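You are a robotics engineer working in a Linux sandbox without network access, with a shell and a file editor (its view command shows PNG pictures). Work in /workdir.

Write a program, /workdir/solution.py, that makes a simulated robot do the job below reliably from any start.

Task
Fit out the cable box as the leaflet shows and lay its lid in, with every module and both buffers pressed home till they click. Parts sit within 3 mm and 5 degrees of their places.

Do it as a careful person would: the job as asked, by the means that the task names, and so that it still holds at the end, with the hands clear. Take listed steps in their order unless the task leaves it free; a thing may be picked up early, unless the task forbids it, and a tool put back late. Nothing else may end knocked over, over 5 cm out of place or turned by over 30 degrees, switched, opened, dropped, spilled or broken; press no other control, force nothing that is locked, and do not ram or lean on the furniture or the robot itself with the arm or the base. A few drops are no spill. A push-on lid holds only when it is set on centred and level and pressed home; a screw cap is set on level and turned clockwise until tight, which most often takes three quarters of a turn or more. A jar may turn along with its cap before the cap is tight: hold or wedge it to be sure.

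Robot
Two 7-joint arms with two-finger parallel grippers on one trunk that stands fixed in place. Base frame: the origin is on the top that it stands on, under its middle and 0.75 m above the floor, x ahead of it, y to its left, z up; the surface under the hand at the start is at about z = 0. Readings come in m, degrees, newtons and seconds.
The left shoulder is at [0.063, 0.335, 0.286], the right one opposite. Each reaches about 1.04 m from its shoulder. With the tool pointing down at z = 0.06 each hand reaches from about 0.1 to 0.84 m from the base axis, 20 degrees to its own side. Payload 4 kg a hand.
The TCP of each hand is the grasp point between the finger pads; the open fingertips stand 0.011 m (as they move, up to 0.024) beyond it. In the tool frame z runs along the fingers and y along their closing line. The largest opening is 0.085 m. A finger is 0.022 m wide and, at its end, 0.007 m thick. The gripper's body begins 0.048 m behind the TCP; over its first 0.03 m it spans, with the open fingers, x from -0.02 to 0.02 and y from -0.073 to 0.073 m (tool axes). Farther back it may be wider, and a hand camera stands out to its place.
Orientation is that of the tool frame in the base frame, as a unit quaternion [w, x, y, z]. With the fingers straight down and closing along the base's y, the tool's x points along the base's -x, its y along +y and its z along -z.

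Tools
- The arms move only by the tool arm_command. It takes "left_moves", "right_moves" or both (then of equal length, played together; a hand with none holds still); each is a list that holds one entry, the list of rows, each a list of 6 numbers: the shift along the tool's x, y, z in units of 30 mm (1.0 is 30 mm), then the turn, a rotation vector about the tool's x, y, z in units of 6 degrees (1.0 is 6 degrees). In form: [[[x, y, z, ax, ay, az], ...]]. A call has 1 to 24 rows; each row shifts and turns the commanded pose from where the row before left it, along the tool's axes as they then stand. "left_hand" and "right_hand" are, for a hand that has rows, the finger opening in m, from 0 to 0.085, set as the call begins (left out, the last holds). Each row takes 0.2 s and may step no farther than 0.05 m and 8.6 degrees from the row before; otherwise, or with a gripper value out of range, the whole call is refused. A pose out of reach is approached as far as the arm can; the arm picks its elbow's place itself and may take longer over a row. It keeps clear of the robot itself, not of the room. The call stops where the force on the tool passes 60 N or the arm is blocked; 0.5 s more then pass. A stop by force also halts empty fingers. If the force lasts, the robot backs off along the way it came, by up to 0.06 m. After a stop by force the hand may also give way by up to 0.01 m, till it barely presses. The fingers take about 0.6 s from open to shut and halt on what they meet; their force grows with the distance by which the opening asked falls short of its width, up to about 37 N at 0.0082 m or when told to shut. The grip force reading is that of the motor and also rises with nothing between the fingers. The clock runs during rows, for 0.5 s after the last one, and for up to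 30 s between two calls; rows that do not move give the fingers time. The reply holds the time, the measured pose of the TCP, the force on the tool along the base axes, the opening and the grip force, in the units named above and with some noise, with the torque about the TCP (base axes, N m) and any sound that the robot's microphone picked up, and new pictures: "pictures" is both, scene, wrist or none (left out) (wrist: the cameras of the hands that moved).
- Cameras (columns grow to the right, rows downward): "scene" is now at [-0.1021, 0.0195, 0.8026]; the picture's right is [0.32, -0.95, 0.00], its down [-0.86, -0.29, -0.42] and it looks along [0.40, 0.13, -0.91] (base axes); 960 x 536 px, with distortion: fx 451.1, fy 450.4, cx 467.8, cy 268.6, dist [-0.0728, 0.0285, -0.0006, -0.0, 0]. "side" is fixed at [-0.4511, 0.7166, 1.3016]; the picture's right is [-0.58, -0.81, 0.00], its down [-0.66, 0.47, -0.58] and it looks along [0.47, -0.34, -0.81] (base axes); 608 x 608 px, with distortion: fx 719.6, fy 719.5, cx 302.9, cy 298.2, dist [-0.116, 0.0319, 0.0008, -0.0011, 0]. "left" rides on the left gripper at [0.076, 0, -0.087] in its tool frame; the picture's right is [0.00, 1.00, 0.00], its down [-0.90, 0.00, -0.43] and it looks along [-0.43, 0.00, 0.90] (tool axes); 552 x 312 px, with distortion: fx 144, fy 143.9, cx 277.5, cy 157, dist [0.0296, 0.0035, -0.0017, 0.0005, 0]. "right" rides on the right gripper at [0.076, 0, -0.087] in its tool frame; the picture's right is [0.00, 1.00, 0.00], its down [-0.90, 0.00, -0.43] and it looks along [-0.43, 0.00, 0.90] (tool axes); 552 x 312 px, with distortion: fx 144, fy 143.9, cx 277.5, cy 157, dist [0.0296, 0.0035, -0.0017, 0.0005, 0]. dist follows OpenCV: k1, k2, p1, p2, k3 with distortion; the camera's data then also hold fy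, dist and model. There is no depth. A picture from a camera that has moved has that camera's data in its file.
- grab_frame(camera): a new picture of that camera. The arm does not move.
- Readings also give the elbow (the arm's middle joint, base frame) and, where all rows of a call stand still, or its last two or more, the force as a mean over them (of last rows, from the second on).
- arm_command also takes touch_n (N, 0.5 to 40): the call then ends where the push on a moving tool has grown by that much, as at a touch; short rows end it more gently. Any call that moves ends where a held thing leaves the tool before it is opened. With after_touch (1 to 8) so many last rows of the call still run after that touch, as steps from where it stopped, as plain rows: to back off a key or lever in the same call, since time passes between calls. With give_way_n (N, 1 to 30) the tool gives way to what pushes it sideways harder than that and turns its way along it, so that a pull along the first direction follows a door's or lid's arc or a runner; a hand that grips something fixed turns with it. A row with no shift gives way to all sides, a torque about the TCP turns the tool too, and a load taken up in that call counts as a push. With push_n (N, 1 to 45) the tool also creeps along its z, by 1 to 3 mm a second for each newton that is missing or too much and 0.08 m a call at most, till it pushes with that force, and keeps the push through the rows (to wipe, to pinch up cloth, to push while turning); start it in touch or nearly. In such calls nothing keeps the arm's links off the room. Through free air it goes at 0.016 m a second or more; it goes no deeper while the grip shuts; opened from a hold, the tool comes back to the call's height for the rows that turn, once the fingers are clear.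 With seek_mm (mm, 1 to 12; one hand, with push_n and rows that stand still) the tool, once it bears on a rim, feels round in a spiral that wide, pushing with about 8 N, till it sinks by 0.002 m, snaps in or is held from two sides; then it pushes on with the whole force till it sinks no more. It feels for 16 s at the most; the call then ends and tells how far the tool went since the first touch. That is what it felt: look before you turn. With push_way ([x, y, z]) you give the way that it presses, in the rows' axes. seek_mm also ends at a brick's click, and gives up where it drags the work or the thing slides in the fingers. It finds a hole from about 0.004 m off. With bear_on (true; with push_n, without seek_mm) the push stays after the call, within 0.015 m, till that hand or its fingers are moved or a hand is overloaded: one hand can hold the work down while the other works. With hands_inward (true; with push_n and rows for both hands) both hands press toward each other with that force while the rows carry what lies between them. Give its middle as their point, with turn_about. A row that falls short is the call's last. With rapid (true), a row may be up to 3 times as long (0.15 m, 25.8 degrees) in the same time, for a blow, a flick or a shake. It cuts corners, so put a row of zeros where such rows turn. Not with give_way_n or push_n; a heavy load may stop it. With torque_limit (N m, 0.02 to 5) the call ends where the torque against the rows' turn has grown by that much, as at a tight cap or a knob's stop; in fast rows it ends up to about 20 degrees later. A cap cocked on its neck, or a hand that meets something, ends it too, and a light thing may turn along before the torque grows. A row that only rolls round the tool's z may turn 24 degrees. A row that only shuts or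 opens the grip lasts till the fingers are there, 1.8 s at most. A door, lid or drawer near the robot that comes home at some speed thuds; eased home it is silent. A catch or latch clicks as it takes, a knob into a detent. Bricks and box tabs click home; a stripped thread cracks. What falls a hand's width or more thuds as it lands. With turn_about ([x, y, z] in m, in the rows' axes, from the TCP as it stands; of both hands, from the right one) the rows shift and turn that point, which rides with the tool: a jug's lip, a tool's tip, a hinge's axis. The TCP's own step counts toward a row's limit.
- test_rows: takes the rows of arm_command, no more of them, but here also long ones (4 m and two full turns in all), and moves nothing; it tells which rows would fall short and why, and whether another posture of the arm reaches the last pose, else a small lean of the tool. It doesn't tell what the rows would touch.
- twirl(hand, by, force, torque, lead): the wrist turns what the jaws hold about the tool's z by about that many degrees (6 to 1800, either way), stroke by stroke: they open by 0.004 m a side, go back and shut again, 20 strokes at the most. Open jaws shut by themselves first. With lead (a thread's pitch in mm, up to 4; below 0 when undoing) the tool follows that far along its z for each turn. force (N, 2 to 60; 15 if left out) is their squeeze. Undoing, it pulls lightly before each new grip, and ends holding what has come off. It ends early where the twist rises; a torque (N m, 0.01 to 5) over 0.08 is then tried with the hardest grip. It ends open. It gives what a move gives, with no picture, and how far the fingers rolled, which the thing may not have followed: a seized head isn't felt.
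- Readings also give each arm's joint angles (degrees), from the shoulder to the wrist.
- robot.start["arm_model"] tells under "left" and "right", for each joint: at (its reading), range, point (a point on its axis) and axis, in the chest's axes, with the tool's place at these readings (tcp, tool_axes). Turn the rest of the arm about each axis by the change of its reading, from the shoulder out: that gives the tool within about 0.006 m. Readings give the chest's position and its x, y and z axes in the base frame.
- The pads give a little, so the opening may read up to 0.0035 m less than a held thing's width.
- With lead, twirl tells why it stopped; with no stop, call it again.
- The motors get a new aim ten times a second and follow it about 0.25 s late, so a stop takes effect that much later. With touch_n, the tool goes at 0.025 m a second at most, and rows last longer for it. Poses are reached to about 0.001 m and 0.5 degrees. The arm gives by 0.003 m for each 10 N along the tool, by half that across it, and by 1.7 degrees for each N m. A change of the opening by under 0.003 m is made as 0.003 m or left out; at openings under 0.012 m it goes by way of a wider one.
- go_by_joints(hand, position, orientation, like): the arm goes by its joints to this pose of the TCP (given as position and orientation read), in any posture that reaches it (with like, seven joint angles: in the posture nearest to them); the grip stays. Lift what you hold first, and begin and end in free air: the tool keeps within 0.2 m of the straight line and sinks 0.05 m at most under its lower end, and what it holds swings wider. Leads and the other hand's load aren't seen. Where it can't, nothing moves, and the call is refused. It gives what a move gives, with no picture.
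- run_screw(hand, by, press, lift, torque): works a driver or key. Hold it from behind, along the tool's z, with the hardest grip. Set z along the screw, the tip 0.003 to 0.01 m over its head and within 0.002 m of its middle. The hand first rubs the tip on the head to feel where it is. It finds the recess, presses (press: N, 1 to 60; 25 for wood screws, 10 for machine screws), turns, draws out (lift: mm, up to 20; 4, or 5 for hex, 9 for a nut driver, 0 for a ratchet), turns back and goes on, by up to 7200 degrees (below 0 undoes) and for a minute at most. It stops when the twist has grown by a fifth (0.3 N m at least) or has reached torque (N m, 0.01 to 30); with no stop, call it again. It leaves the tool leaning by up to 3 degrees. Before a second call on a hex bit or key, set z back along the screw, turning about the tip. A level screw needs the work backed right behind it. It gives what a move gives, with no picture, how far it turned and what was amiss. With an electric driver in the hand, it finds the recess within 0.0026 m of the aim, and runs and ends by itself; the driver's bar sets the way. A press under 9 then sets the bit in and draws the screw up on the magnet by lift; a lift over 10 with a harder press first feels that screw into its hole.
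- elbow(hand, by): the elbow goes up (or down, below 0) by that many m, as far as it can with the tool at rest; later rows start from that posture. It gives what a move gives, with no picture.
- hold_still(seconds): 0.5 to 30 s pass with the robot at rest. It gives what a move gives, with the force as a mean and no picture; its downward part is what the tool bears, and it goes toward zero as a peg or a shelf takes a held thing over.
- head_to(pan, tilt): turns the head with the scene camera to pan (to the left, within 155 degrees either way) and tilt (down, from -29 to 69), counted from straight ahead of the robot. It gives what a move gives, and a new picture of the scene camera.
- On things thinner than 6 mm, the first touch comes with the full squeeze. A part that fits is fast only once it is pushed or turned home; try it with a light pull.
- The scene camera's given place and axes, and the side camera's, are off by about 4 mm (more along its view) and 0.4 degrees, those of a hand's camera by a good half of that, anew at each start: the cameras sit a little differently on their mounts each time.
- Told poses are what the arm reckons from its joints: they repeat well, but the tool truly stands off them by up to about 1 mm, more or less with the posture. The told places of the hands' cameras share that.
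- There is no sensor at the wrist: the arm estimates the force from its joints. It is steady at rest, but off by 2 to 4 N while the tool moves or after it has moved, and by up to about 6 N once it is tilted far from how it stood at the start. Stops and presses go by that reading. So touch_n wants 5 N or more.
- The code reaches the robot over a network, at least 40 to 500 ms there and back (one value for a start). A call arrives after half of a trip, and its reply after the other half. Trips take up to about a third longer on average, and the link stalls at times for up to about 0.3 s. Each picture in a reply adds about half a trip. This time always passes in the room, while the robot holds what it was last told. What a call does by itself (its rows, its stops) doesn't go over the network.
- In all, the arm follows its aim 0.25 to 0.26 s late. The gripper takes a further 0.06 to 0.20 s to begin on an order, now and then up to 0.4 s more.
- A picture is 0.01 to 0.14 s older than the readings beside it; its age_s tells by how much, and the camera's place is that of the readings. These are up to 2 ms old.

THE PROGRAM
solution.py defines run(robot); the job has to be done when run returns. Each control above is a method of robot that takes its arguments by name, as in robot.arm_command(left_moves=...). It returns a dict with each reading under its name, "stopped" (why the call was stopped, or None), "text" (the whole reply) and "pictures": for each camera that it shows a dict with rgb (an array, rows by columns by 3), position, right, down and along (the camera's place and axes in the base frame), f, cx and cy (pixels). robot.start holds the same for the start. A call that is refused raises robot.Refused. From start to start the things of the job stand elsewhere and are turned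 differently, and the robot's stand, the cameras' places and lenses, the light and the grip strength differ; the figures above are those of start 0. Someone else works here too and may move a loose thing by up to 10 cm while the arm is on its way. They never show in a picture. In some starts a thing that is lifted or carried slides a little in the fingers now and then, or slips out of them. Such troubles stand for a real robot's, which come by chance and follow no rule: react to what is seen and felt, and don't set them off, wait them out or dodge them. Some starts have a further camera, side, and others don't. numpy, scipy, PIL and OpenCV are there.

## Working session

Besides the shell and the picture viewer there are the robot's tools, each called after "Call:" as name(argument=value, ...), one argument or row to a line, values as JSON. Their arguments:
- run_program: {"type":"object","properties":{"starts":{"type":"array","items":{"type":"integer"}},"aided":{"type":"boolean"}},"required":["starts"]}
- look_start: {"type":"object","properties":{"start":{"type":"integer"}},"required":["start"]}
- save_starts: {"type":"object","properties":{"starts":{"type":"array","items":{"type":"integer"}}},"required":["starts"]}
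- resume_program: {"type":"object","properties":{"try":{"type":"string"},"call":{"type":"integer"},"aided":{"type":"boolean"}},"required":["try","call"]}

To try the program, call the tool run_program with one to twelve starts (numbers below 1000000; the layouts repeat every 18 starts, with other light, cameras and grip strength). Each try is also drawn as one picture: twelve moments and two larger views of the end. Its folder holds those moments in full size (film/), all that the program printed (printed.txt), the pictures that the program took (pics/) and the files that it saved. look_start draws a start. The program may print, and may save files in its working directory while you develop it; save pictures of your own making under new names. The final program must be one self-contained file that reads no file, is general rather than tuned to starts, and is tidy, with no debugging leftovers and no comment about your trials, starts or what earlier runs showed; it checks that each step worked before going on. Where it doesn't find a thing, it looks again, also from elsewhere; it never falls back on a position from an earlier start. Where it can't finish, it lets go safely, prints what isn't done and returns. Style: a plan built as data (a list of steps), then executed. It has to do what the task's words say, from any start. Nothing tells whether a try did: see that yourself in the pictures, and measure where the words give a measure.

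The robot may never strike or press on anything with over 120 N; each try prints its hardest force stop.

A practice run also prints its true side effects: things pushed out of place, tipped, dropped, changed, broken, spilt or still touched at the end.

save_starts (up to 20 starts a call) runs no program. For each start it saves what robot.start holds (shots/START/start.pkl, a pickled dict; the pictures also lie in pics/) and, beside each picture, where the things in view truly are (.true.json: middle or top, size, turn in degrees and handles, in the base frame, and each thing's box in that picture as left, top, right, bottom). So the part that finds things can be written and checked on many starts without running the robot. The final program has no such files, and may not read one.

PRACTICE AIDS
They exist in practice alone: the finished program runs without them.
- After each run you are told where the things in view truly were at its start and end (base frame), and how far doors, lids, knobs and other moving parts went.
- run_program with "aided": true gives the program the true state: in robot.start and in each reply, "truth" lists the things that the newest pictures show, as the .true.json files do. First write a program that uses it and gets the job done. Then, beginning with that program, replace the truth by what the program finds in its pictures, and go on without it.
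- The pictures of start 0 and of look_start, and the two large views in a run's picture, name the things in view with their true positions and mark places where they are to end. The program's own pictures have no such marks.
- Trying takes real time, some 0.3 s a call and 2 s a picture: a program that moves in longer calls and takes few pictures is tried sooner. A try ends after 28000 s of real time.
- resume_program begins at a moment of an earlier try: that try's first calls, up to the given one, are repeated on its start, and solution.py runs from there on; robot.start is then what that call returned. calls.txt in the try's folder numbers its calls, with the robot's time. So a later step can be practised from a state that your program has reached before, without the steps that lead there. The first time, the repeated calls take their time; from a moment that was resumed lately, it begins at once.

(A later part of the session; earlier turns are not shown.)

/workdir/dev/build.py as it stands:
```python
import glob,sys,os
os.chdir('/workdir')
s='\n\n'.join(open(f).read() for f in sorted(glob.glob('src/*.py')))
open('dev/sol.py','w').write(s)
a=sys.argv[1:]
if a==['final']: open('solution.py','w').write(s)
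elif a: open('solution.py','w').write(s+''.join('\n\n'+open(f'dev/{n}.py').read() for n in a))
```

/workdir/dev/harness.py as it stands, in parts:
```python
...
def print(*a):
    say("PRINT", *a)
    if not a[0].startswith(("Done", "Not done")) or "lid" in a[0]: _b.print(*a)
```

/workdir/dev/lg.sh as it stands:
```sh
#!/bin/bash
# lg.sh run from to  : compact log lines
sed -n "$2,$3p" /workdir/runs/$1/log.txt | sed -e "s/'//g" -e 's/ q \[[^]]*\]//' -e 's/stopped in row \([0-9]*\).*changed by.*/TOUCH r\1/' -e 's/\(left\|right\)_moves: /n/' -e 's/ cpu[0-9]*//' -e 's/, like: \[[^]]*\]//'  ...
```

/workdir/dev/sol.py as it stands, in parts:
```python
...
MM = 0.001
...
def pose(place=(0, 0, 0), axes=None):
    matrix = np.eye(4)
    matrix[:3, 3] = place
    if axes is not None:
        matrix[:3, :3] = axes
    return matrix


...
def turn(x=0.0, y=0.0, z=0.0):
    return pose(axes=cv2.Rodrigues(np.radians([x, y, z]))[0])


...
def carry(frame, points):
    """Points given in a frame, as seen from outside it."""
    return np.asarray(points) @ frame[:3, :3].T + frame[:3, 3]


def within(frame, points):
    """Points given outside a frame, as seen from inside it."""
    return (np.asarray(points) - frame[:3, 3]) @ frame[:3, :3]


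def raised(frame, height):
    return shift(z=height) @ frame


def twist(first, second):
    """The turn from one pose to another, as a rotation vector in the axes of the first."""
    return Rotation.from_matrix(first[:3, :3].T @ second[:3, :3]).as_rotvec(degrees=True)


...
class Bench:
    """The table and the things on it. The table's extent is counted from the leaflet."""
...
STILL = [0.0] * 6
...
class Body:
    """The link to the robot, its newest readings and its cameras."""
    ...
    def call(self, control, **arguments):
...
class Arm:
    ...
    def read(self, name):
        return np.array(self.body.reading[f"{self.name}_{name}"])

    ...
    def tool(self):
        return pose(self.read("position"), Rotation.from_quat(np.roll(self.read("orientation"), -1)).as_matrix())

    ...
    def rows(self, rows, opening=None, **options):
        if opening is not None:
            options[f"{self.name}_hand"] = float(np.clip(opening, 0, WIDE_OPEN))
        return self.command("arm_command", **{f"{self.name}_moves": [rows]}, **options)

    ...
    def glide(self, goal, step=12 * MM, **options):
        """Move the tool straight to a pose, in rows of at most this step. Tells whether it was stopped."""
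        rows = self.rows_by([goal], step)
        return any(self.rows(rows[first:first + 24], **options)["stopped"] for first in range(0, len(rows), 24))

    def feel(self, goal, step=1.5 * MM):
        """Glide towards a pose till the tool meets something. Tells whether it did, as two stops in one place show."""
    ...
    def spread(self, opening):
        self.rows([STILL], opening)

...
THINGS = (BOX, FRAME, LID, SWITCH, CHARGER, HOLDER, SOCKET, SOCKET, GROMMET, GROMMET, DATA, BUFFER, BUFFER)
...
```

```bash
cd /workdir && cat > dev/x_wig.py <<'E'
def run(robot):
    body = Body(robot, Bench(THINGS)); arm = body.arms[1]
    T0 = arm.tool; z0 = 0.0482; B = turn(z=-40)
    pivot = np.array([243.4, -150.3, 29.1]) * MM; pt = within(T0, pivot)
    def at(dx, dy, yaw, dz=0, T=T0): return pose(pivot + carry(B, np.array([dx, dy, dz]) * MM)) @ turn(z=yaw) @ pose(-pivot) @ T
    def h(): return round(float(arm.tool[2, 3] - z0) * 1e3, 1)
    def xy(): return (within(B, carry(arm.tool, pt) - pivot)[:2] * 1e3).round(1).tolist()
    def st(): return h(), xy(), (within(B, T0[:3, :3] @ twist(T0, arm.tool))).round(1).tolist(), within(B, arm.read("ft_force")).round().tolist()
    for dx, dy in itertools.product((-0.7, 0.3, 1.3), (-1.2, -0.6, 0, 0.6, 1.2)):
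        arm.glide(raised(arm.tool, T0[2, 3] - 3 * MM - arm.tool[2, 3]), 4 * MM); arm.glide(at(dx, dy, -.5, -4)); a = xy()
        arm.feel(raised(arm.tool, -16 * MM))
        _b.print(a, *st())
E
python dev/build.py harness x_wig
```

```text
(no output)
```

Call:
resume_program(
  try="018_start20",
  call=68,
)

```text
start 20: the program ran to its end; ended at 288 s after 62 calls; force stops 0; side effects: cbox switch is still touched; picture: runs/020_start20/film.png
truly, at the start (base frame, m): cable box middle [0.322, -0.23, 0.029], turned -40.0 degrees; cord grommet middle [0.157, -0.33, 0.015], turned -23.0 degrees; cord grommet middle [0.246, -0.357, 0.015], turned 135.0 degrees; flap frame middle [0.289, 0.04, 0.011], turned -42.0 degrees; flap lid middle [0.589, -0.169, 0.009], turned -37.0 degrees; switch module middle [0.497, -0.516, 0.016], turned -103.0 degrees; socket module middle [0.67, -0.397, 0.016], turned 11.0 degrees; socket module middle [0.515, -0.368, 0.016], turned 87.0 degrees; charger module middle [0.584, -0.438, 0.016], turned -152.0 degrees; data module middle [0.347, -0.471, 0.016], turned -63.0 degrees; lid buffer middle [0.145, -0.254, 0.006], turned 79.0 degrees; lid buffer middle [-0.027, -0.106, 0.006], turned 83.0 degrees; cable box leaflet middle [0.552, 0.087, 0.132], turned -40.0 degrees; buffer holder middle [0.147, 0.013, 0.006], turned -40.0 degrees
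truly, at the end (base frame, m): cable box middle [0.322, -0.23, 0.029], turned -40.0 degrees; cord grommet middle [0.157, -0.33, 0.015], turned -23.0 degrees; cord grommet middle [0.246, -0.357, 0.015], turned 135.0 degrees; flap frame middle [0.289, 0.04, 0.011], turned -42.0 degrees; flap lid middle [0.589, -0.169, 0.009], turned -37.0 degrees; switch module middle [0.246, -0.151, 0.039], turned -40.0 degrees; socket module middle [0.67, -0.397, 0.016], turned 11.0 degrees; socket module middle [0.515, -0.368, 0.016], turned 87.0 degrees; charger module middle [0.584, -0.438, 0.016], turned -152.0 degrees; data module middle [0.347, -0.471, 0.016], turned -63.0 degrees; lid buffer middle [0.145, -0.254, 0.006], turned 79.0 degrees; lid buffer middle [-0.027, -0.106, 0.006], turned 83.0 degrees; buffer holder middle [0.147, 0.013, 0.006], turned -40.0 degrees; cable box leaflet middle [0.552, 0.087, 0.132], turned -40.0 degrees
[-1.4, -1.4] 15.0 [-0.6, -1.0] [0.0, -0.1, -0.5] [2.0, 3.0, -0.0]
[-1.0, -0.1] 14.8 [-0.3, -0.3] [0.0, -0.1, -0.5] [1.0, 3.0, 2.0]
[-0.2, 0.2] 14.6 [-0.0, 0.2] [0.0, -0.1, -0.5] [1.0, 2.0, 1.0]
[-1.4, 0.3] 14.9 [-0.4, 0.7] [0.0, -0.1, -0.4] [1.0, 1.0, 3.0]
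[-1.3, 1.0] 15.6 [-1.0, 1.4] [0.2, 0.0, -0.4] [2.0, 2.0, 1.0]
[0.1, -0.5] 11.8 [0.9, -0.1] [0.0, -0.1, -0.4] [1.0, 2.0, 4.0]
[0.1, -1.0] 11.8 [0.5, -0.0] [-0.4, 0.3, -0.8] [0.0, 3.0, 5.0]
[0.4, 0.2] 12.1 [0.8, -0.1] [0.0, -0.1, -0.4] [0.0, 2.0, 5.0]
[0.2, 1.1] 14.6 [0.0, 0.7] [0.2, 0.0, -0.4] [1.0, 3.0, 2.0]
[0.6, 1.5] 15.5 [0.5, 1.2] [0.0, -0.1, -0.4] [1.0, 2.0, 0.0]
[1.6, -0.5] 14.4 [1.0, -0.5] [0.2, 0.0, -0.4] [2.0, 2.0, 1.0]
[0.7, -1.4] 12.0 [0.5, -0.4] [-0.5, -0.0, -0.8] [-1.0, 3.0, 5.0]
[2.2, 0.4] 14.7 [1.3, 0.4] [-0.2, 0.4, -0.7] [0.0, 1.0, 2.0]
[2.1, 1.2] 15.1 [2.0, 0.7] [0.0, -0.3, -0.2] [1.0, -0.0, 2.0]
[1.9, 0.9] 15.1 [1.9, 1.0] [0.3, 0.0, -0.7] [2.0, 0.0, 2.0]
```

```bash
cd /workdir && python - <<'E'
s=open('dev/x_wig.py').read()
s=s[:s.index('    for dx, dy in')]+'''    def tr(): return [(t["centre"], t["yaw"], t["tilt"], t["size"]) for t in body.call("grab_frame", camera="right")["truth"] if "switch" in t["name"]]
    for yaw in (-0.5, -2, 1):
        arm.glide(raised(arm.tool, T0[2, 3] - 3 * MM - arm.tool[2, 3]), 4 * MM); arm.glide(at(.7, -.1, yaw, -4))
        arm.feel(raised(arm.tool, -16 * MM)); _b.print(*st(), within(B, arm.read("torque")).round(2))
        for k in range(4):
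            arm.rows([(-arm.tool[2, :3] / 30).tolist() + [0, 0, 0]] * 3 + [STILL] * 2); _b.print("  ", *st(), within(B, arm.read("torque")).round(2))
            if h() < 8: break
        arm.rows([(arm.tool[2, :3] / 10).tolist() + [0, 0, 0]] * (k + 1)); _b.print("  back", *st())
    arm.glide(raised(arm.tool, T0[2, 3] - 3 * MM - arm.tool[2, 3]), 4 * MM); arm.glide(at(.7, -.1, -.5, -4))
    arm.feel(raised(arm.tool, -16 * MM)); _b.print(*st(), tr())
    arm.spread(0.055); _b.print(tr())
'''
open('dev/x_wig.py','w').write(s)
E
python dev/build.py harness x_wig
```

```text
(no output)
```

Call:
resume_program(
  try="018_start20",
  call=68,
  aided=true,
)

```text
start 20: the program ran to its end; ended at 251 s after 33 calls; force stops 0; side effects: none; picture: runs/021_start20/film.png
truly, at the start (base frame, m): cable box middle [0.322, -0.23, 0.029], turned -40.0 degrees; cord grommet middle [0.157, -0.33, 0.015], turned -23.0 degrees; cord grommet middle [0.246, -0.357, 0.015], turned 135.0 degrees; flap frame middle [0.289, 0.04, 0.011], turned -42.0 degrees; flap lid middle [0.589, -0.169, 0.009], turned -37.0 degrees; switch module middle [0.497, -0.516, 0.016], turned -103.0 degrees; socket module middle [0.67, -0.397, 0.016], turned 11.0 degrees; socket module middle [0.515, -0.368, 0.016], turned 87.0 degrees; charger module middle [0.584, -0.438, 0.016], turned -152.0 degrees; data module middle [0.347, -0.471, 0.016], turned -63.0 degrees; lid buffer middle [0.145, -0.254, 0.006], turned 79.0 degrees; lid buffer middle [-0.027, -0.106, 0.006], turned 83.0 degrees; cable box leaflet middle [0.552, 0.087, 0.132], turned -40.0 degrees; buffer holder middle [0.147, 0.013, 0.006], turned -40.0 degrees
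truly, at the end (base frame, m): cable box middle [0.322, -0.23, 0.029], turned -40.0 degrees; cord grommet middle [0.157, -0.33, 0.015], turned -23.0 degrees; cord grommet middle [0.246, -0.357, 0.015], turned 135.0 degrees; flap frame middle [0.289, 0.04, 0.011], turned -42.0 degrees; flap lid middle [0.589, -0.169, 0.009], turned -37.0 degrees; switch module middle [0.245, -0.15, 0.037], turned -40.0 degrees; socket module middle [0.67, -0.397, 0.016], turned 11.0 degrees; socket module middle [0.515, -0.368, 0.016], turned 87.0 degrees; charger module middle [0.584, -0.438, 0.016], turned -152.0 degrees; data module middle [0.347, -0.471, 0.016], turned -63.0 degrees; lid buffer middle [0.145, -0.254, 0.006], turned 79.0 degrees; lid buffer middle [-0.027, -0.106, 0.006], turned 83.0 degrees; buffer holder middle [0.147, 0.013, 0.006], turned -40.0 degrees; cable box leaflet middle [0.552, 0.087, 0.132], turned -40.0 degrees
12.1 [0.6, -0.1] [0.0, -0.1, -0.5] [1.0, 1.0, 4.0] [-0.12  0.02 -0.08]
   11.3 [0.5, -0.0] [-0.1, -0.0, -0.5] [0.0, -0.0, 9.0] [-0.11 -0.09 -0.05]
   10.3 [0.6, -0.2] [-0.1, -0.0, -0.5] [1.0, 1.0, 14.0] [-0.4   0.04 -0.06]
   6.6 [0.5, -0.1] [-0.1, -0.0, -0.5] [1.0, 2.0, 13.0] [-0.44  0.05  0.03]
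  back 8.6 [0.9, -0.1] [0.0, -0.1, -0.5] [0.0, 2.0, -5.0]
14.6 [0.6, 0.1] [0.0, 0.0, -1.9] [1.0, 1.0, 1.0] [-0.22  0.12  0.06]
   14.3 [0.5, -0.1] [0.1, 0.3, -2.0] [1.0, 0.0, 9.0] [-0.16  0.25  0.09]
   14.2 [0.6, -0.2] [-0.0, 0.2, -1.7] [2.0, -2.0, 20.0] [-0.06  0.48  0.11]
   14.2 [0.5, -0.3] [-0.2, 0.1, -1.7] [2.0, -2.0, 25.0] [0.01 0.55 0.35]
   14.2 [0.4, 0.1] [0.2, 0.7, -1.6] [4.0, -5.0, 38.0] [0.08 0.96 0.14]
  back 14.3 [0.4, -0.1] [0.0, 0.2, -2.1] [0.0, 2.0, 2.0]
14.3 [0.7, 0.1] [0.0, -0.1, 0.9] [2.0, 1.0, 0.0] [-0.06  0.37 -0.12]
   14.1 [0.7, -0.1] [0.0, -0.4, 0.8] [1.0, -0.0, 8.0] [-0.06  0.28 -0.18]
   13.9 [0.7, -0.1] [0.1, -0.7, 0.7] [0.0, -1.0, 17.0] [-0.1   0.12 -0.25]
   13.9 [0.7, -0.1] [0.1, -0.7, 0.7] [-1.0, -3.0, 26.0] [-0.16 -0.   -0.4 ]
   13.9 [0.7, -0.1] [0.0, -0.7, 0.6] [-2.0, -3.0, 34.0] [-0.23 -0.06 -0.45]
  back 14.1 [0.7, -0.0] [0.0, -0.2, 0.6] [-1.0, -0.0, 2.0]
11.8 [0.5, -0.1] [0.1, 0.0, -0.7] [1.0, 1.0, 4.0] [([0.245, -0.151, 0.036], -40.0, 0, [0.045, 0.045, 0.034])]
[([0.245, -0.15, 0.037], -40.0, 0, [0.045, 0.045, 0.034])]
```

```bash
cd /workdir && n=$(grep -n "STEP click a socket into bay 3" runs/018_start20/log.txt | cut -d: -f1); dev/lg.sh 018_start20 $((n+30)) $((n+62)) | grep -v "^note"; n=$(grep -n "STEP click a socket into bay 2" runs/018_start29/log.txt | cut -d: -f1); dev/lg.sh 018_start29 $((n+5)) $((n+50)) | grep -v "go_\|pictures"; grep " cal" runs/018_start29/log.txt runs/018_start30/log.txt
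```

```text
c286 t808 arm {n1, pictures: wrist} (330.9 -220.4 70.7 -219.8 2.8) F [3.4, 1.1, 2.5] w44.9 v58
hold [0.2 0.2 4.6] [0.  8.2 0.1]
c287 t809 arm {n1, touch_n: 6} (332.7 -221.5 75.3 -219.7 8.1) F [2.5, -0.1, 0.6] w44.9
c288 t812 arm {n18, touch_n: 6} (333.5 -222.0 61.3 -219.7 8.1) F [5.7, 0.2, 2.1] w44.9  TOUCH r12
c289 t814 arm {n9, touch_n: 6} (334.0 -222.2 61.1 -220.0 8.0) F [4.6, -1.4, 3.1] w44.9  TOUCH r4
c290 t817 arm {n18, touch_n: 25} (334.0 -222.1 60.6 -220.0 8.1) F [4.5, 0.2, 7.1] w44.9  TOUCH r11
c291 t820 arm {n18, touch_n: 40} (333.7 -222.4 60.1 -220.0 7.8) F [5.6, -3.2, 6.8] w44.9  TOUCH r10
c292 t828 arm {n2, push_n: 10, seek_mm: 4, push_way: [0.136, 0.001, 0.991]} (334.7 -222.6 61.0 -220.3 9.6) F [2.3, 1.1, 1.5] w44.9  stopped in row 2 (right hand): it sank
c293 t830 arm {n2} (333.1 -221.3 80.4 -219.8 8.4) F [2.5, -0.5, 0.3] w44.9
entered False [-0.1  0.1 27.5]
c294 t831 arm {n1, pictures: wrist} (333.1 -221.3 80.4 -219.9 8.1) F [2.5, -1.1, 1.5] w44.9 v59
hold [-0.6  0.3  0.3] [0.  3.1 0.2]
c295 t832 arm {n2, touch_n: 6} (331.7 -219.9 71.1 -219.8 3.4) F [3.2, 2.1, -0.3] w44.9
c296 t834 arm {n1, pictures: wrist} (331.8 -219.9 71.2 -219.8 3.4) F [3.0, 2.2, -0.3] w44.9 v60
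hold [-0.5  0.3  0.6] [0.1 2.9 0.2]
c297 t835 arm {n1, touch_n: 6} (330.8 -220.6 70.9 -219.8 2.9) F [2.2, 1.0, 0.9] w44.9
c298 t838 arm {n18, touch_n: 6} (331.4 -220.4 60.3 -219.9 2.8) F [3.2, 0.8, 3.8] w44.9  TOUCH r11
c299 t840 arm {n11, touch_n: 6} (331.4 -220.4 60.0 -219.9 2.8) F [2.6, 0.7, 4.4] w44.9  TOUCH r5
c300 t854 arm {n2, push_n: 10, seek_mm: 4, push_way: [0.048, 0.004, 0.999]} (330.9 -219.8 55.1 -219.8 1.9) F [3.3, 1.2, 3.6] w44.9  stopped in row 2 (right hand): it sank
c301 t856 arm {n7, touch_n: 6} (330.9 -219.8 55.1 -219.9 1.9) F [3.3, 0.9, 3.0] w44.9  TOUCH r3
c302 t857 arm {n7, touch_n: 6} (330.9 -219.9 55.1 -219.9 1.9) F [3.3, 0.7, 3.2] w44.9  TOUCH r3
c303 t860 arm {n18, touch_n: 25} (331.2 -220.1 54.1 -220.0 1.9) F [2.6, 0.8, 6.1] w44.9  TOUCH r11
c304 t863 arm {n18, touch_n: 40} (330.9 -219.8 49.4 -220.0 1.6) F [2.5, 0.2, 1.5] w44.9 [heard: snap] stopped in row 8 (right hand): the force on the tool passed its limi
entered True [0.2 0.2 0.2]


note socket (376.7 -316.4 -8.8 -210.5 0.0) sup 0.58 shown 210 score 0.49 ok
move socket right SEAT take 0.4 (376.7 -316.4 32.8 -210.5 0.0) op65 give 0.6 (236.8 -75.4 40.8 -56.2 0.0) op57 0.4s
c126 t359 arm {n1, right_hand: 0.065} (376.3 -307.8 75.5 90.0 20.0) F [-0.3, -0.5, -0.6] w65.6
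note socket (376.7 -316.9 -8.8 -210.6 0.0) sup 0.74 shown 58 score 0.00 ok
c130 t364 arm {n1} (377.1 -317.0 99.5 -210.5 0.1) F [0.2, 0.1, -2.2] w65.6
c131 t367 arm {n13, touch_n: 6} (376.8 -317.0 37.6 -210.5 0.3) F [-0.4, 0.8, -0.9] w65.6
c132 t368 arm {n2, touch_n: 6} (376.8 -316.3 33.6 -211.0 0.1) F [0.1, 1.4, -0.1] w65.6
c133 t370 arm {n1, right_hand: 0.0} (377.1 -316.3 33.2 -211.0 0.1) F [-0.9, 0.3, -1.3] w45.2
c134 t371 arm {n1} (376.7 -316.4 38.8 -211.0 0.1) F [0.1, 0.1, -2.7] w45.2
c135 t373 arm {n6} (376.5 -316.9 99.2 -210.4 0.2) F [0.8, 2.0, -2.1] w44.9
note socket (237.3 -74.4 80.4 -56.6 0.3) sup 0.39 shown 78 score 0.00 ok
hold [0.5 0.7 0.6] [-0.  -0.3  0.2]
note box (258.5 -127.0 -8.8 -56.2 0.0) sup 0.81 shown 294 score 0.00 ok
c139 t383 arm {n12, touch_n: 6} (237.5 -76.3 64.1 -55.9 0.1) F [0.3, 0.8, -0.7] w44.9
note socket (237.2 -74.7 17.1 -55.5 3.6) sup 0.54 shown 78 score 0.00 ok
hold [0.5 0.9 5.2] [0.  3.7 0.1]
note box (258.8 -127.0 -8.8 -56.1 0.0) sup 0.84 shown 382 score 0.00 ok
c141 t385 arm {n1, touch_n: 6} (235.8 -73.9 68.3 -56.4 3.4) F [-1.4, 0.1, -1.6] w44.9
c142 t388 arm {n18, touch_n: 6} (236.2 -73.1 59.8 -56.4 3.3) F [-1.5, 1.1, -2.2] w44.9  TOUCH r9
c143 t389 arm {n12, touch_n: 6} (236.1 -73.0 59.7 -56.4 3.3) F [-1.7, 0.9, 0.1] w44.9  TOUCH r3
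c144 t392 arm {n2, push_n: 10, seek_mm: 4, push_way: [0.057, 0.001, 0.998]} (235.7 -72.9 52.0 -56.5 2.9) F [1.5, 0.5, -0.7] w44.9  stopped in row 2 (right hand): it sank 
c145 t393 arm {n7, touch_n: 6} (235.7 -72.9 52.0 -56.5 2.9) F [1.6, 0.1, -0.6] w44.9  TOUCH r3
c146 t394 arm {n7, touch_n: 6} (235.7 -72.8 52.0 -56.5 2.9) F [1.7, 0.0, -0.6] w44.9  TOUCH r3
c147 t397 arm {n18, touch_n: 25} (236.1 -73.1 48.3 -56.5 2.6) F [1.3, -1.1, 0.2] w44.9  TOUCH r12
c148 t400 arm {n18, touch_n: 40} (236.0 -73.2 47.9 -56.4 2.6) F [-0.1, 0.2, 1.8] w44.9 [heard: snap] TOUCH r9
entered True [-1.9  0.1  1.9]
c149 t401 arm {n1, right_hand: 0.057} (235.9 -73.0 47.8 -56.3 3.0) F [-0.3, 0.4, -1.6] w57.5
c150 t402 arm {n3} (235.4 -73.4 62.0 -56.5 3.0) F [-0.3, 1.4, -1.8] w57.5
c151 t404 arm {n6} (237.3 -74.6 123.4 -56.4 0.1) F [-0.3, 1.6, -1.9] w57.5

runs/018_start29/log.txt: cal h -9.9 {'right': [-0.79, 2.01, 1.36, 0.13, 0.49, -0.37], 'left': [-1.13, 0.32, -0.67, 0.07, 0.34, -0.04]}
runs/018_start29/log.txt: cal h -9.7 {'right': [-0.84, 2.32, 1.94, 0.14, 0.56, -0.32], 'left': [-0.01, 0.82, -0.89, 0.2, 0.2, -0.06]}
runs/018_start29/log.txt: cal h -9.7 {'right': [-0.93, 2.42, 1.98, 0.14, 0.57, -0.34], 'left': [-0.1, 0.98, -0.85, 0.22, 0.22, -0.05]}
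runs/018_start29/log.txt: cal h -8.8 {'right': [-1.01, 2.6, 0.8, 0.1, 0.55, -0.36], 'left': [-0.18, 1.4, -1.5, 0.22, 0.2, -0.08]}
runs/018_start29/log.txt:STEP click the switch into bay 1 call 85
runs/018_start29/log.txt:STEP click a socket into bay 2 call 120
runs/018_start29/log.txt:STEP click a socket into bay 3 call 155
runs/018_start29/log.txt:STEP click the charger into bay 4 call 189
runs/018_start30/log.txt: cal h -8.6 {'right': [-0.58, -2.72, 1.7, 0.25, 0.09, 0.09], 'left': [4.2, 2.86, 2.4, 1.27, -0.76, 0.13]}
runs/018_start30/log.txt: cal h -8.0 {'right': [-0.5, -2.56, 1.25, 0.25, 0.09, 0.08], 'left': [5.11, 0.87, -0.37, 0.04, -0.05, -0.27]}
runs/018_start30/log.txt: cal h -7.2 {'right': [-0.59, -2.47, 0.51, 0.19, 0.1, 0.08], 'left': [4.73, 0.9, -1.16, -0.02, 0.01, -0.22]}
runs/018_start30/log.txt: cal h -7.2 {'right': [-0.54, -2.56, 0.52, 0.17, 0.09, 0.08], 'left': [4.78, 1.12, -1.72, -0.01, 0.06, -0.21]}
runs/018_start30/log.txt:STEP click the switch into bay 1 call 142
runs/018_start30/log.txt:STEP click a socket into bay 2 call 365
runs/018_start30/log.txt:STEP click a socket into bay 3 call 406
runs/018_start30/log.txt:STEP click the charger into bay 4 call 438
runs/018_start30/log.txt:STEP click the data module into bay 5 call 469
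runs/018_start30/log.txt:STEP slide a grommet into the left notch call 500
runs/018_start30/log.txt:STEP slide a grommet into the right notch call 533
runs/018_start30/log.txt:STEP set the frame on the box call 570
runs/018_start30/log.txt:STEP click a buffer into the left hole call 608
runs/018_start30/log.txt:STEP click a buffer into the right hole call 1074
```

```bash
cd /workdir && wc -l src/* dev/*.py && ls
```

```text
   100 src/10_geometry.py
   107 src/20_solids.py
   207 src/25_shapes.py
   122 src/30_view.py
   116 src/35_fit.py
    62 src/40_chain.py
   101 src/45_planner.py
    49 src/50_leaflet.py
    73 src/52_bench.py
   194 src/55_arm.py
    84 src/60_survey.py
   205 src/62_search.py
   131 src/64_scout.py
   140 src/70_grasps.py
   231 src/75_work.py
    35 src/80_plan.py
   105 dev/ba.py
     5 dev/ba1.py
    49 dev/base0.py
     7 dev/build.py
     7 dev/ed.py
   261 dev/exp3.py
    22 dev/exp_common.py
    18 dev/fake.py
    79 dev/harness.py
    17 dev/ins.py
    39 dev/leaf.py
    33 dev/rec.py
     8 dev/resume.py
    14 dev/show.py
    12 dev/show_starts.py
  1987 dev/sol.py
    13 dev/t1.py
    10 dev/t_ba.py
    23 dev/t_buf.py
    40 dev/t_buf2.py
    14 dev/t_buf3.py
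    16 dev/t_buf4.py
    13 dev/t_buf5.py
    20 dev/t_buf6.py
    28 dev/t_detect.py
    15 dev/t_hold.py
    16 dev/t_leaf.py
    20 dev/t_map.py
    15 dev/t_marks.py
    15 dev/t_marks2.py
    17 dev/t_mosaic.py
    33 dev/t_plan.py
    29 dev/t_ref.py
    19 dev/t_ref2.py
     4 dev/t_route.py
     7 dev/t_stock.py
    22 dev/t_why.py
     9 dev/truth.py
    41 dev/vis.py
     8 dev/x_stock.py
     7 dev/x_survey.py
    19 dev/x_wig.py
  5093 total
dev
pics
runs
shots
solution.py
src
start0
```

```bash
cd /workdir && cat src/75_work.py src/80_plan.py
```

```text
# ---------------------------------------------------------------- handling the parts

ATTEMPTS = 10
FORCES = (25, 40)


@dataclass(eq=False)
class Step:
    """Fit a part to its seat in the box. It meets the box `entry` over the seat, and is in once it is below `catch`."""
    words: str
    kind: Kind
    seat: np.ndarray
    entry: float
    catch: float
    clicks: bool = False


class Fitter:
    """Carries out steps, and checks each before it goes on."""

    def __init__(self, body):
        self.body, self.bench, self.scout = body, body.bench, Scout(body)
        self.box = self.bench.the(BOX)

    def prepare(self):
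        """Find all things, and the table's height by touch."""
        self.scout.take_stock()
        probe = Thing(BUFFER)
        for spot in free_spots(self.body, probe)[:5]:
            probe.place = pose(spot)
            with suppress(Trouble):
                with self.fingertips_over(probe) as arm:
                    self.bench.level(self.feel_table(arm))
                self.scout.calibrate()
                return
        raise Trouble("the table's height could not be felt")

    def seat(self, step):
        return self.box.place @ step.seat

    def make_room(self, steps):
        """Shift the box a little if the hands cannot get at all these steps' seats where it stands."""
        for _ in range(3):
            take, place = box_shift(self.body, steps)
            if not take:
                return
            with self.trying("shift the box"), self.coming_by(take) as arm:
                self.grip(arm, take, self.box)
                try:
                    tool = take.poses(place)[-1]
                    arm.glide(raised(arm.tool, 4 * MM), 2 * MM)
                    arm.glide(raised(tool, 4 * MM), 4 * MM, touch_n=20)
                    arm.glide(raised(arm.tool, -4 * MM), 2 * MM)
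                finally:
                    arm.release(take.opening)
            self.scout.locate(self.box)

    @contextmanager
    def trying(self, words):
        """After trouble, find the box again if it is lost and lay down what a hand still holds."""
        try:
            yield
        except Trouble as trouble:
            print(f"While trying to {words}: {trouble}.")
            self.let_go()
            if not self.box.found:
                self.scout.locate(self.bench.host)

    def carry_out(self, step):
        """Look at the part and do what it needs next, till the cameras show it in its seat."""
        part = min((thing for thing in self.bench.things if thing.kind is step.kind and not thing.fitted),
                   key=lambda thing: (not thing.found, apart(thing.place, self.seat(step))))
        clicks, presses = self.body.clicks, 0
        for _ in range(ATTEMPTS):
            with self.trying(step.words):
                self.scout.locate(part)
                aside, high, askew = misfit(part, self.seat(step))
                fast = not step.clicks or self.body.clicks > clicks or presses > 1
                if fast and max(aside, abs(high)) < 2 * MM and askew < 4:
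                    part.place, part.fitted = self.seat(step), True
                    return
                if step.clicks and aside < 3 * MM and high < step.catch and askew < 15 and presses < 2:
                    presses += 1
                    with self.fingertips_over(part) as arm:
                        arm.feel(raised(arm.tool, -15 * MM))
                        self.press_home(arm)
                else:
                    clicks, presses = self.body.clicks, 0
                    self.bring(part, step)
        raise Trouble(f"the {part.kind.name} is not in its seat")

    def bring(self, part, step):
        """Take a part to its seat or, where no one grasp leads there, to a stopover on the table."""
        seat = self.seat(step)
        take, give, place = next_move(self.body, part, seat, step.entry)
        with self.coming_by(take) as arm:
            self.grip(arm, take, part)
        if place is seat:
            self.insert(give, step)
        else:
            self.lay_down(give, place)

    @contextmanager
    def coming_by(self, way):
        """Bring the arm to an approach's hover, and draw it back from wherever the work has ended."""
        arm = way.arm
        try:
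            if not arm.held:
                arm.spread(way.opening)
            arm.travel(way.posture)
            if not arm.reaches(way.stroke[2::2]):
                raise Trouble(f"the {arm.name} arm would fall short")
            try:
                yield arm
            finally:
                hover, _, mouth, _, _ = way.stroke
                if arm.tool[2, 3] < mouth[2, 3]:
                    arm.glide(raised(arm.tool, mouth[2, 3] - arm.tool[2, 3]), 6 * MM)
                arm.glide(hover)
        except Trouble:
            arm.failures.append(way.stroke[-1])
            raise

    @contextmanager
    def fingertips_over(self, part):
        ways = approaches(self.body.arms, part, part.place, part.shape.presses, laden=False).values()
        if not ways:
            raise Trouble(f"no hand can press on the {part.kind.name}")
        way = min(ways, key=lambda way: way.cost + 0.3 * way.arm.parked)
        with self.coming_by(way) as arm:
            arm.feel(way.stroke[-1], 5 * MM)
            yield arm

    def feel_table(self, arm):
        """Lower the fingertips onto the table and give its height."""
        hand = hand_solids(arm.opening)
        met = arm.feel(raised(arm.tool, self.bench.height - 12 * MM - hand.bottoms(arm.tool)))
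        height = hand.bottoms(arm.tool)
        if not met or height > self.bench.height + 10 * MM:
            raise Trouble("the fingers did not come down on the table")
        return height

    def grip(self, arm, way, part):
        """From the hover, look at the part once more, come down round it and close the fingers."""
        name, width = part.kind.name, way.grasp.width
        if not self.scout.refit(part, [arm.look()]):
            raise Trouble(f"the {name} is not where it was")
        hover, mouth, tool = way.poses(part.place)
        arm.glide(hover)
        blocked = arm.feel(mouth, 5 * MM)
        if not blocked and hand_solids(width).bottoms(tool) < self.bench.height + 2.5 * MM:
            rise = self.feel_table(arm) - self.bench.height
            blocked = abs(rise) > 3 * MM or arm.glide(raised(tool, rise))
        elif not blocked:
            blocked = arm.feel(tool, 3 * MM)
        if blocked:
            raise Trouble(f"the fingers met something on their way round the {name}")
        arm.spread(0)
        if abs(arm.opening - width) > min(4.5 * MM, width / 2):
            arm.spread(way.opening)
            raise Trouble(f"the fingers did not close on the {name} as they should")
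        arm.held, arm.hold, arm.grasp = part, inverse(way.grasp.tool), way.grasp

    def lay_down(self, way, place):
        with self.coming_by(way) as arm:
            _, mouth, tool = way.poses(place)
            if arm.feel(mouth, 5 * MM) and apart(arm.tool, mouth) > 4 * MM:
                raise Trouble(f"something is in the way of the {arm.held.kind.name}")
            arm.feel(raised(tool, -6 * MM))
            self.bench.move(arm.held, place)
            arm.release(way.opening)

    def insert(self, way, step):
        with self.coming_by(way) as arm:
            for _ in range(3):
                if self.enter(arm, way, step):
                    break
            else:
                raise Trouble(f"the {step.kind.name} does not go in")
            self.bench.move(arm.held, self.seat(step) @ way.like)
            arm.release(way.opening)

    def enter(self, arm, way, step):
        """Line the held part up over its seat by sight and let it down by feel. Tells whether it went in."""
        def goal(height):
            return raised(self.seat(step), height) @ way.like @ inverse(arm.hold)

        def below(height):
            return arm.tool[2, 3] < goal(height)[2, 3]

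        for _ in range(2):
            views = [arm.look()] + ([] if step.kind.colour else self.body.overview())
            self.scout.study_hold(arm, views)
            if not self.scout.refit(self.bench.host, views):
                self.bench.lose(self.bench.host)
                raise Trouble("the box is not where it was")
            arm.feel(goal(step.entry + MOUTH), 5 * MM)
        for seeks_left in (2, 1, 0):
            arm.feel(raised(arm.tool, goal(-4 * MM)[2, 3] - arm.tool[2, 3]))
            if below(step.catch) and (not step.clicks or self.press_home(arm) or below(1.2 * MM)):
                return True
            if seeks_left and not arm.seek():
                break
        arm.glide(goal(step.entry + 2 * MOUTH))
        return False

    def press_home(self, arm):
        """Press harder and harder till a click is heard. Tells whether one was."""
        clicks = self.body.clicks
        for force in FORCES:
            arm.press(force)
            if self.body.clicks > clicks:
                return True
        return False

    def let_go(self):
        """Lay down at a free spot whatever a hand holds."""
        for arm in self.body.arms:
            spots = free_spots(self.body, arm.held) if arm.held else []
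            for spot in spots:
                ways = [(way, place) for place in stopovers(arm.held, spot)
                        for way in approaches([arm], arm.held, place, [arm.grasp]).values()] if arm.held else []
                if ways:
                    with suppress(Trouble):
                        self.lay_down(*min(ways, key=lambda entry: entry[0].cost))


def misfit(part, seat):
    """How far a part's middle lies beside and over its place in a seat, and by how much the part is turned."""
    x, y, z = within(seat, part.middle) - part.shape.middle
    return np.hypot(x, y), z, min(np.linalg.norm(twist(seat @ like, part.place)) for like in part.shape.likes)
# ---------------------------------------------------------------- the plan, as the leaflet has it

THINGS = (BOX, FRAME, LID, SWITCH, CHARGER, HOLDER, SOCKET, SOCKET, GROMMET, GROMMET, DATA, BUFFER, BUFFER)

PLAN = [
    Step("click the switch into bay 1", SWITCH, shift(-0.110, 0.012, 0.008), 16 * MM, 9 * MM, clicks=True),
    Step("click a socket into bay 2", SOCKET, shift(-0.055, 0.012, 0.008), 16 * MM, 9 * MM, clicks=True),
    Step("click a socket into bay 3", SOCKET, shift(0.0, 0.012, 0.008), 16 * MM, 9 * MM, clicks=True),
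    Step("click the charger into bay 4", CHARGER, shift(0.055, 0.012, 0.008), 16 * MM, 9 * MM, clicks=True),
    Step("click the data module into bay 5", DATA, shift(0.110, 0.012, 0.008), 16 * MM, 9 * MM, clicks=True),
    Step("slide a grommet into the left notch", GROMMET, shift(-0.1585, 0.0, 0.028), 30 * MM, 6 * MM),
    Step("slide a grommet into the right notch", GROMMET, shift(0.1585, 0.0, 0.028), 30 * MM, 6 * MM),
    Step("set the frame on the box", FRAME, shift(0.0, 0.0, 0.043), 15 * MM, 4 * MM),
    Step("click a buffer into the left hole", BUFFER, shift(-0.130, -0.035, 0.043), 5.7 * MM, 3.5 * MM, clicks=True),
    Step("click a buffer into the right hole", BUFFER, shift(0.130, -0.035, 0.043), 5.7 * MM, 3.5 * MM, clicks=True),
    Step("lay the lid into the frame", LID, shift(0.0, 0.010, 0.061), 4 * MM, 2.2 * MM),
]


def run(robot):
    fitter = Fitter(Body(robot, Bench(THINGS)))
    steps = list(PLAN)
    try:
        fitter.prepare()
        fitter.make_room(steps)
        while steps:
            fitter.carry_out(steps[0])
            print(f"Done: {steps.pop(0).words}.")
    except Trouble as trouble:
        print(f"Stopped: {trouble}.")
        for step in steps:
            print(f"Not done: {step.words}.")
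    for arm in fitter.body.arms:
        with suppress(Trouble):
            arm.park()
```

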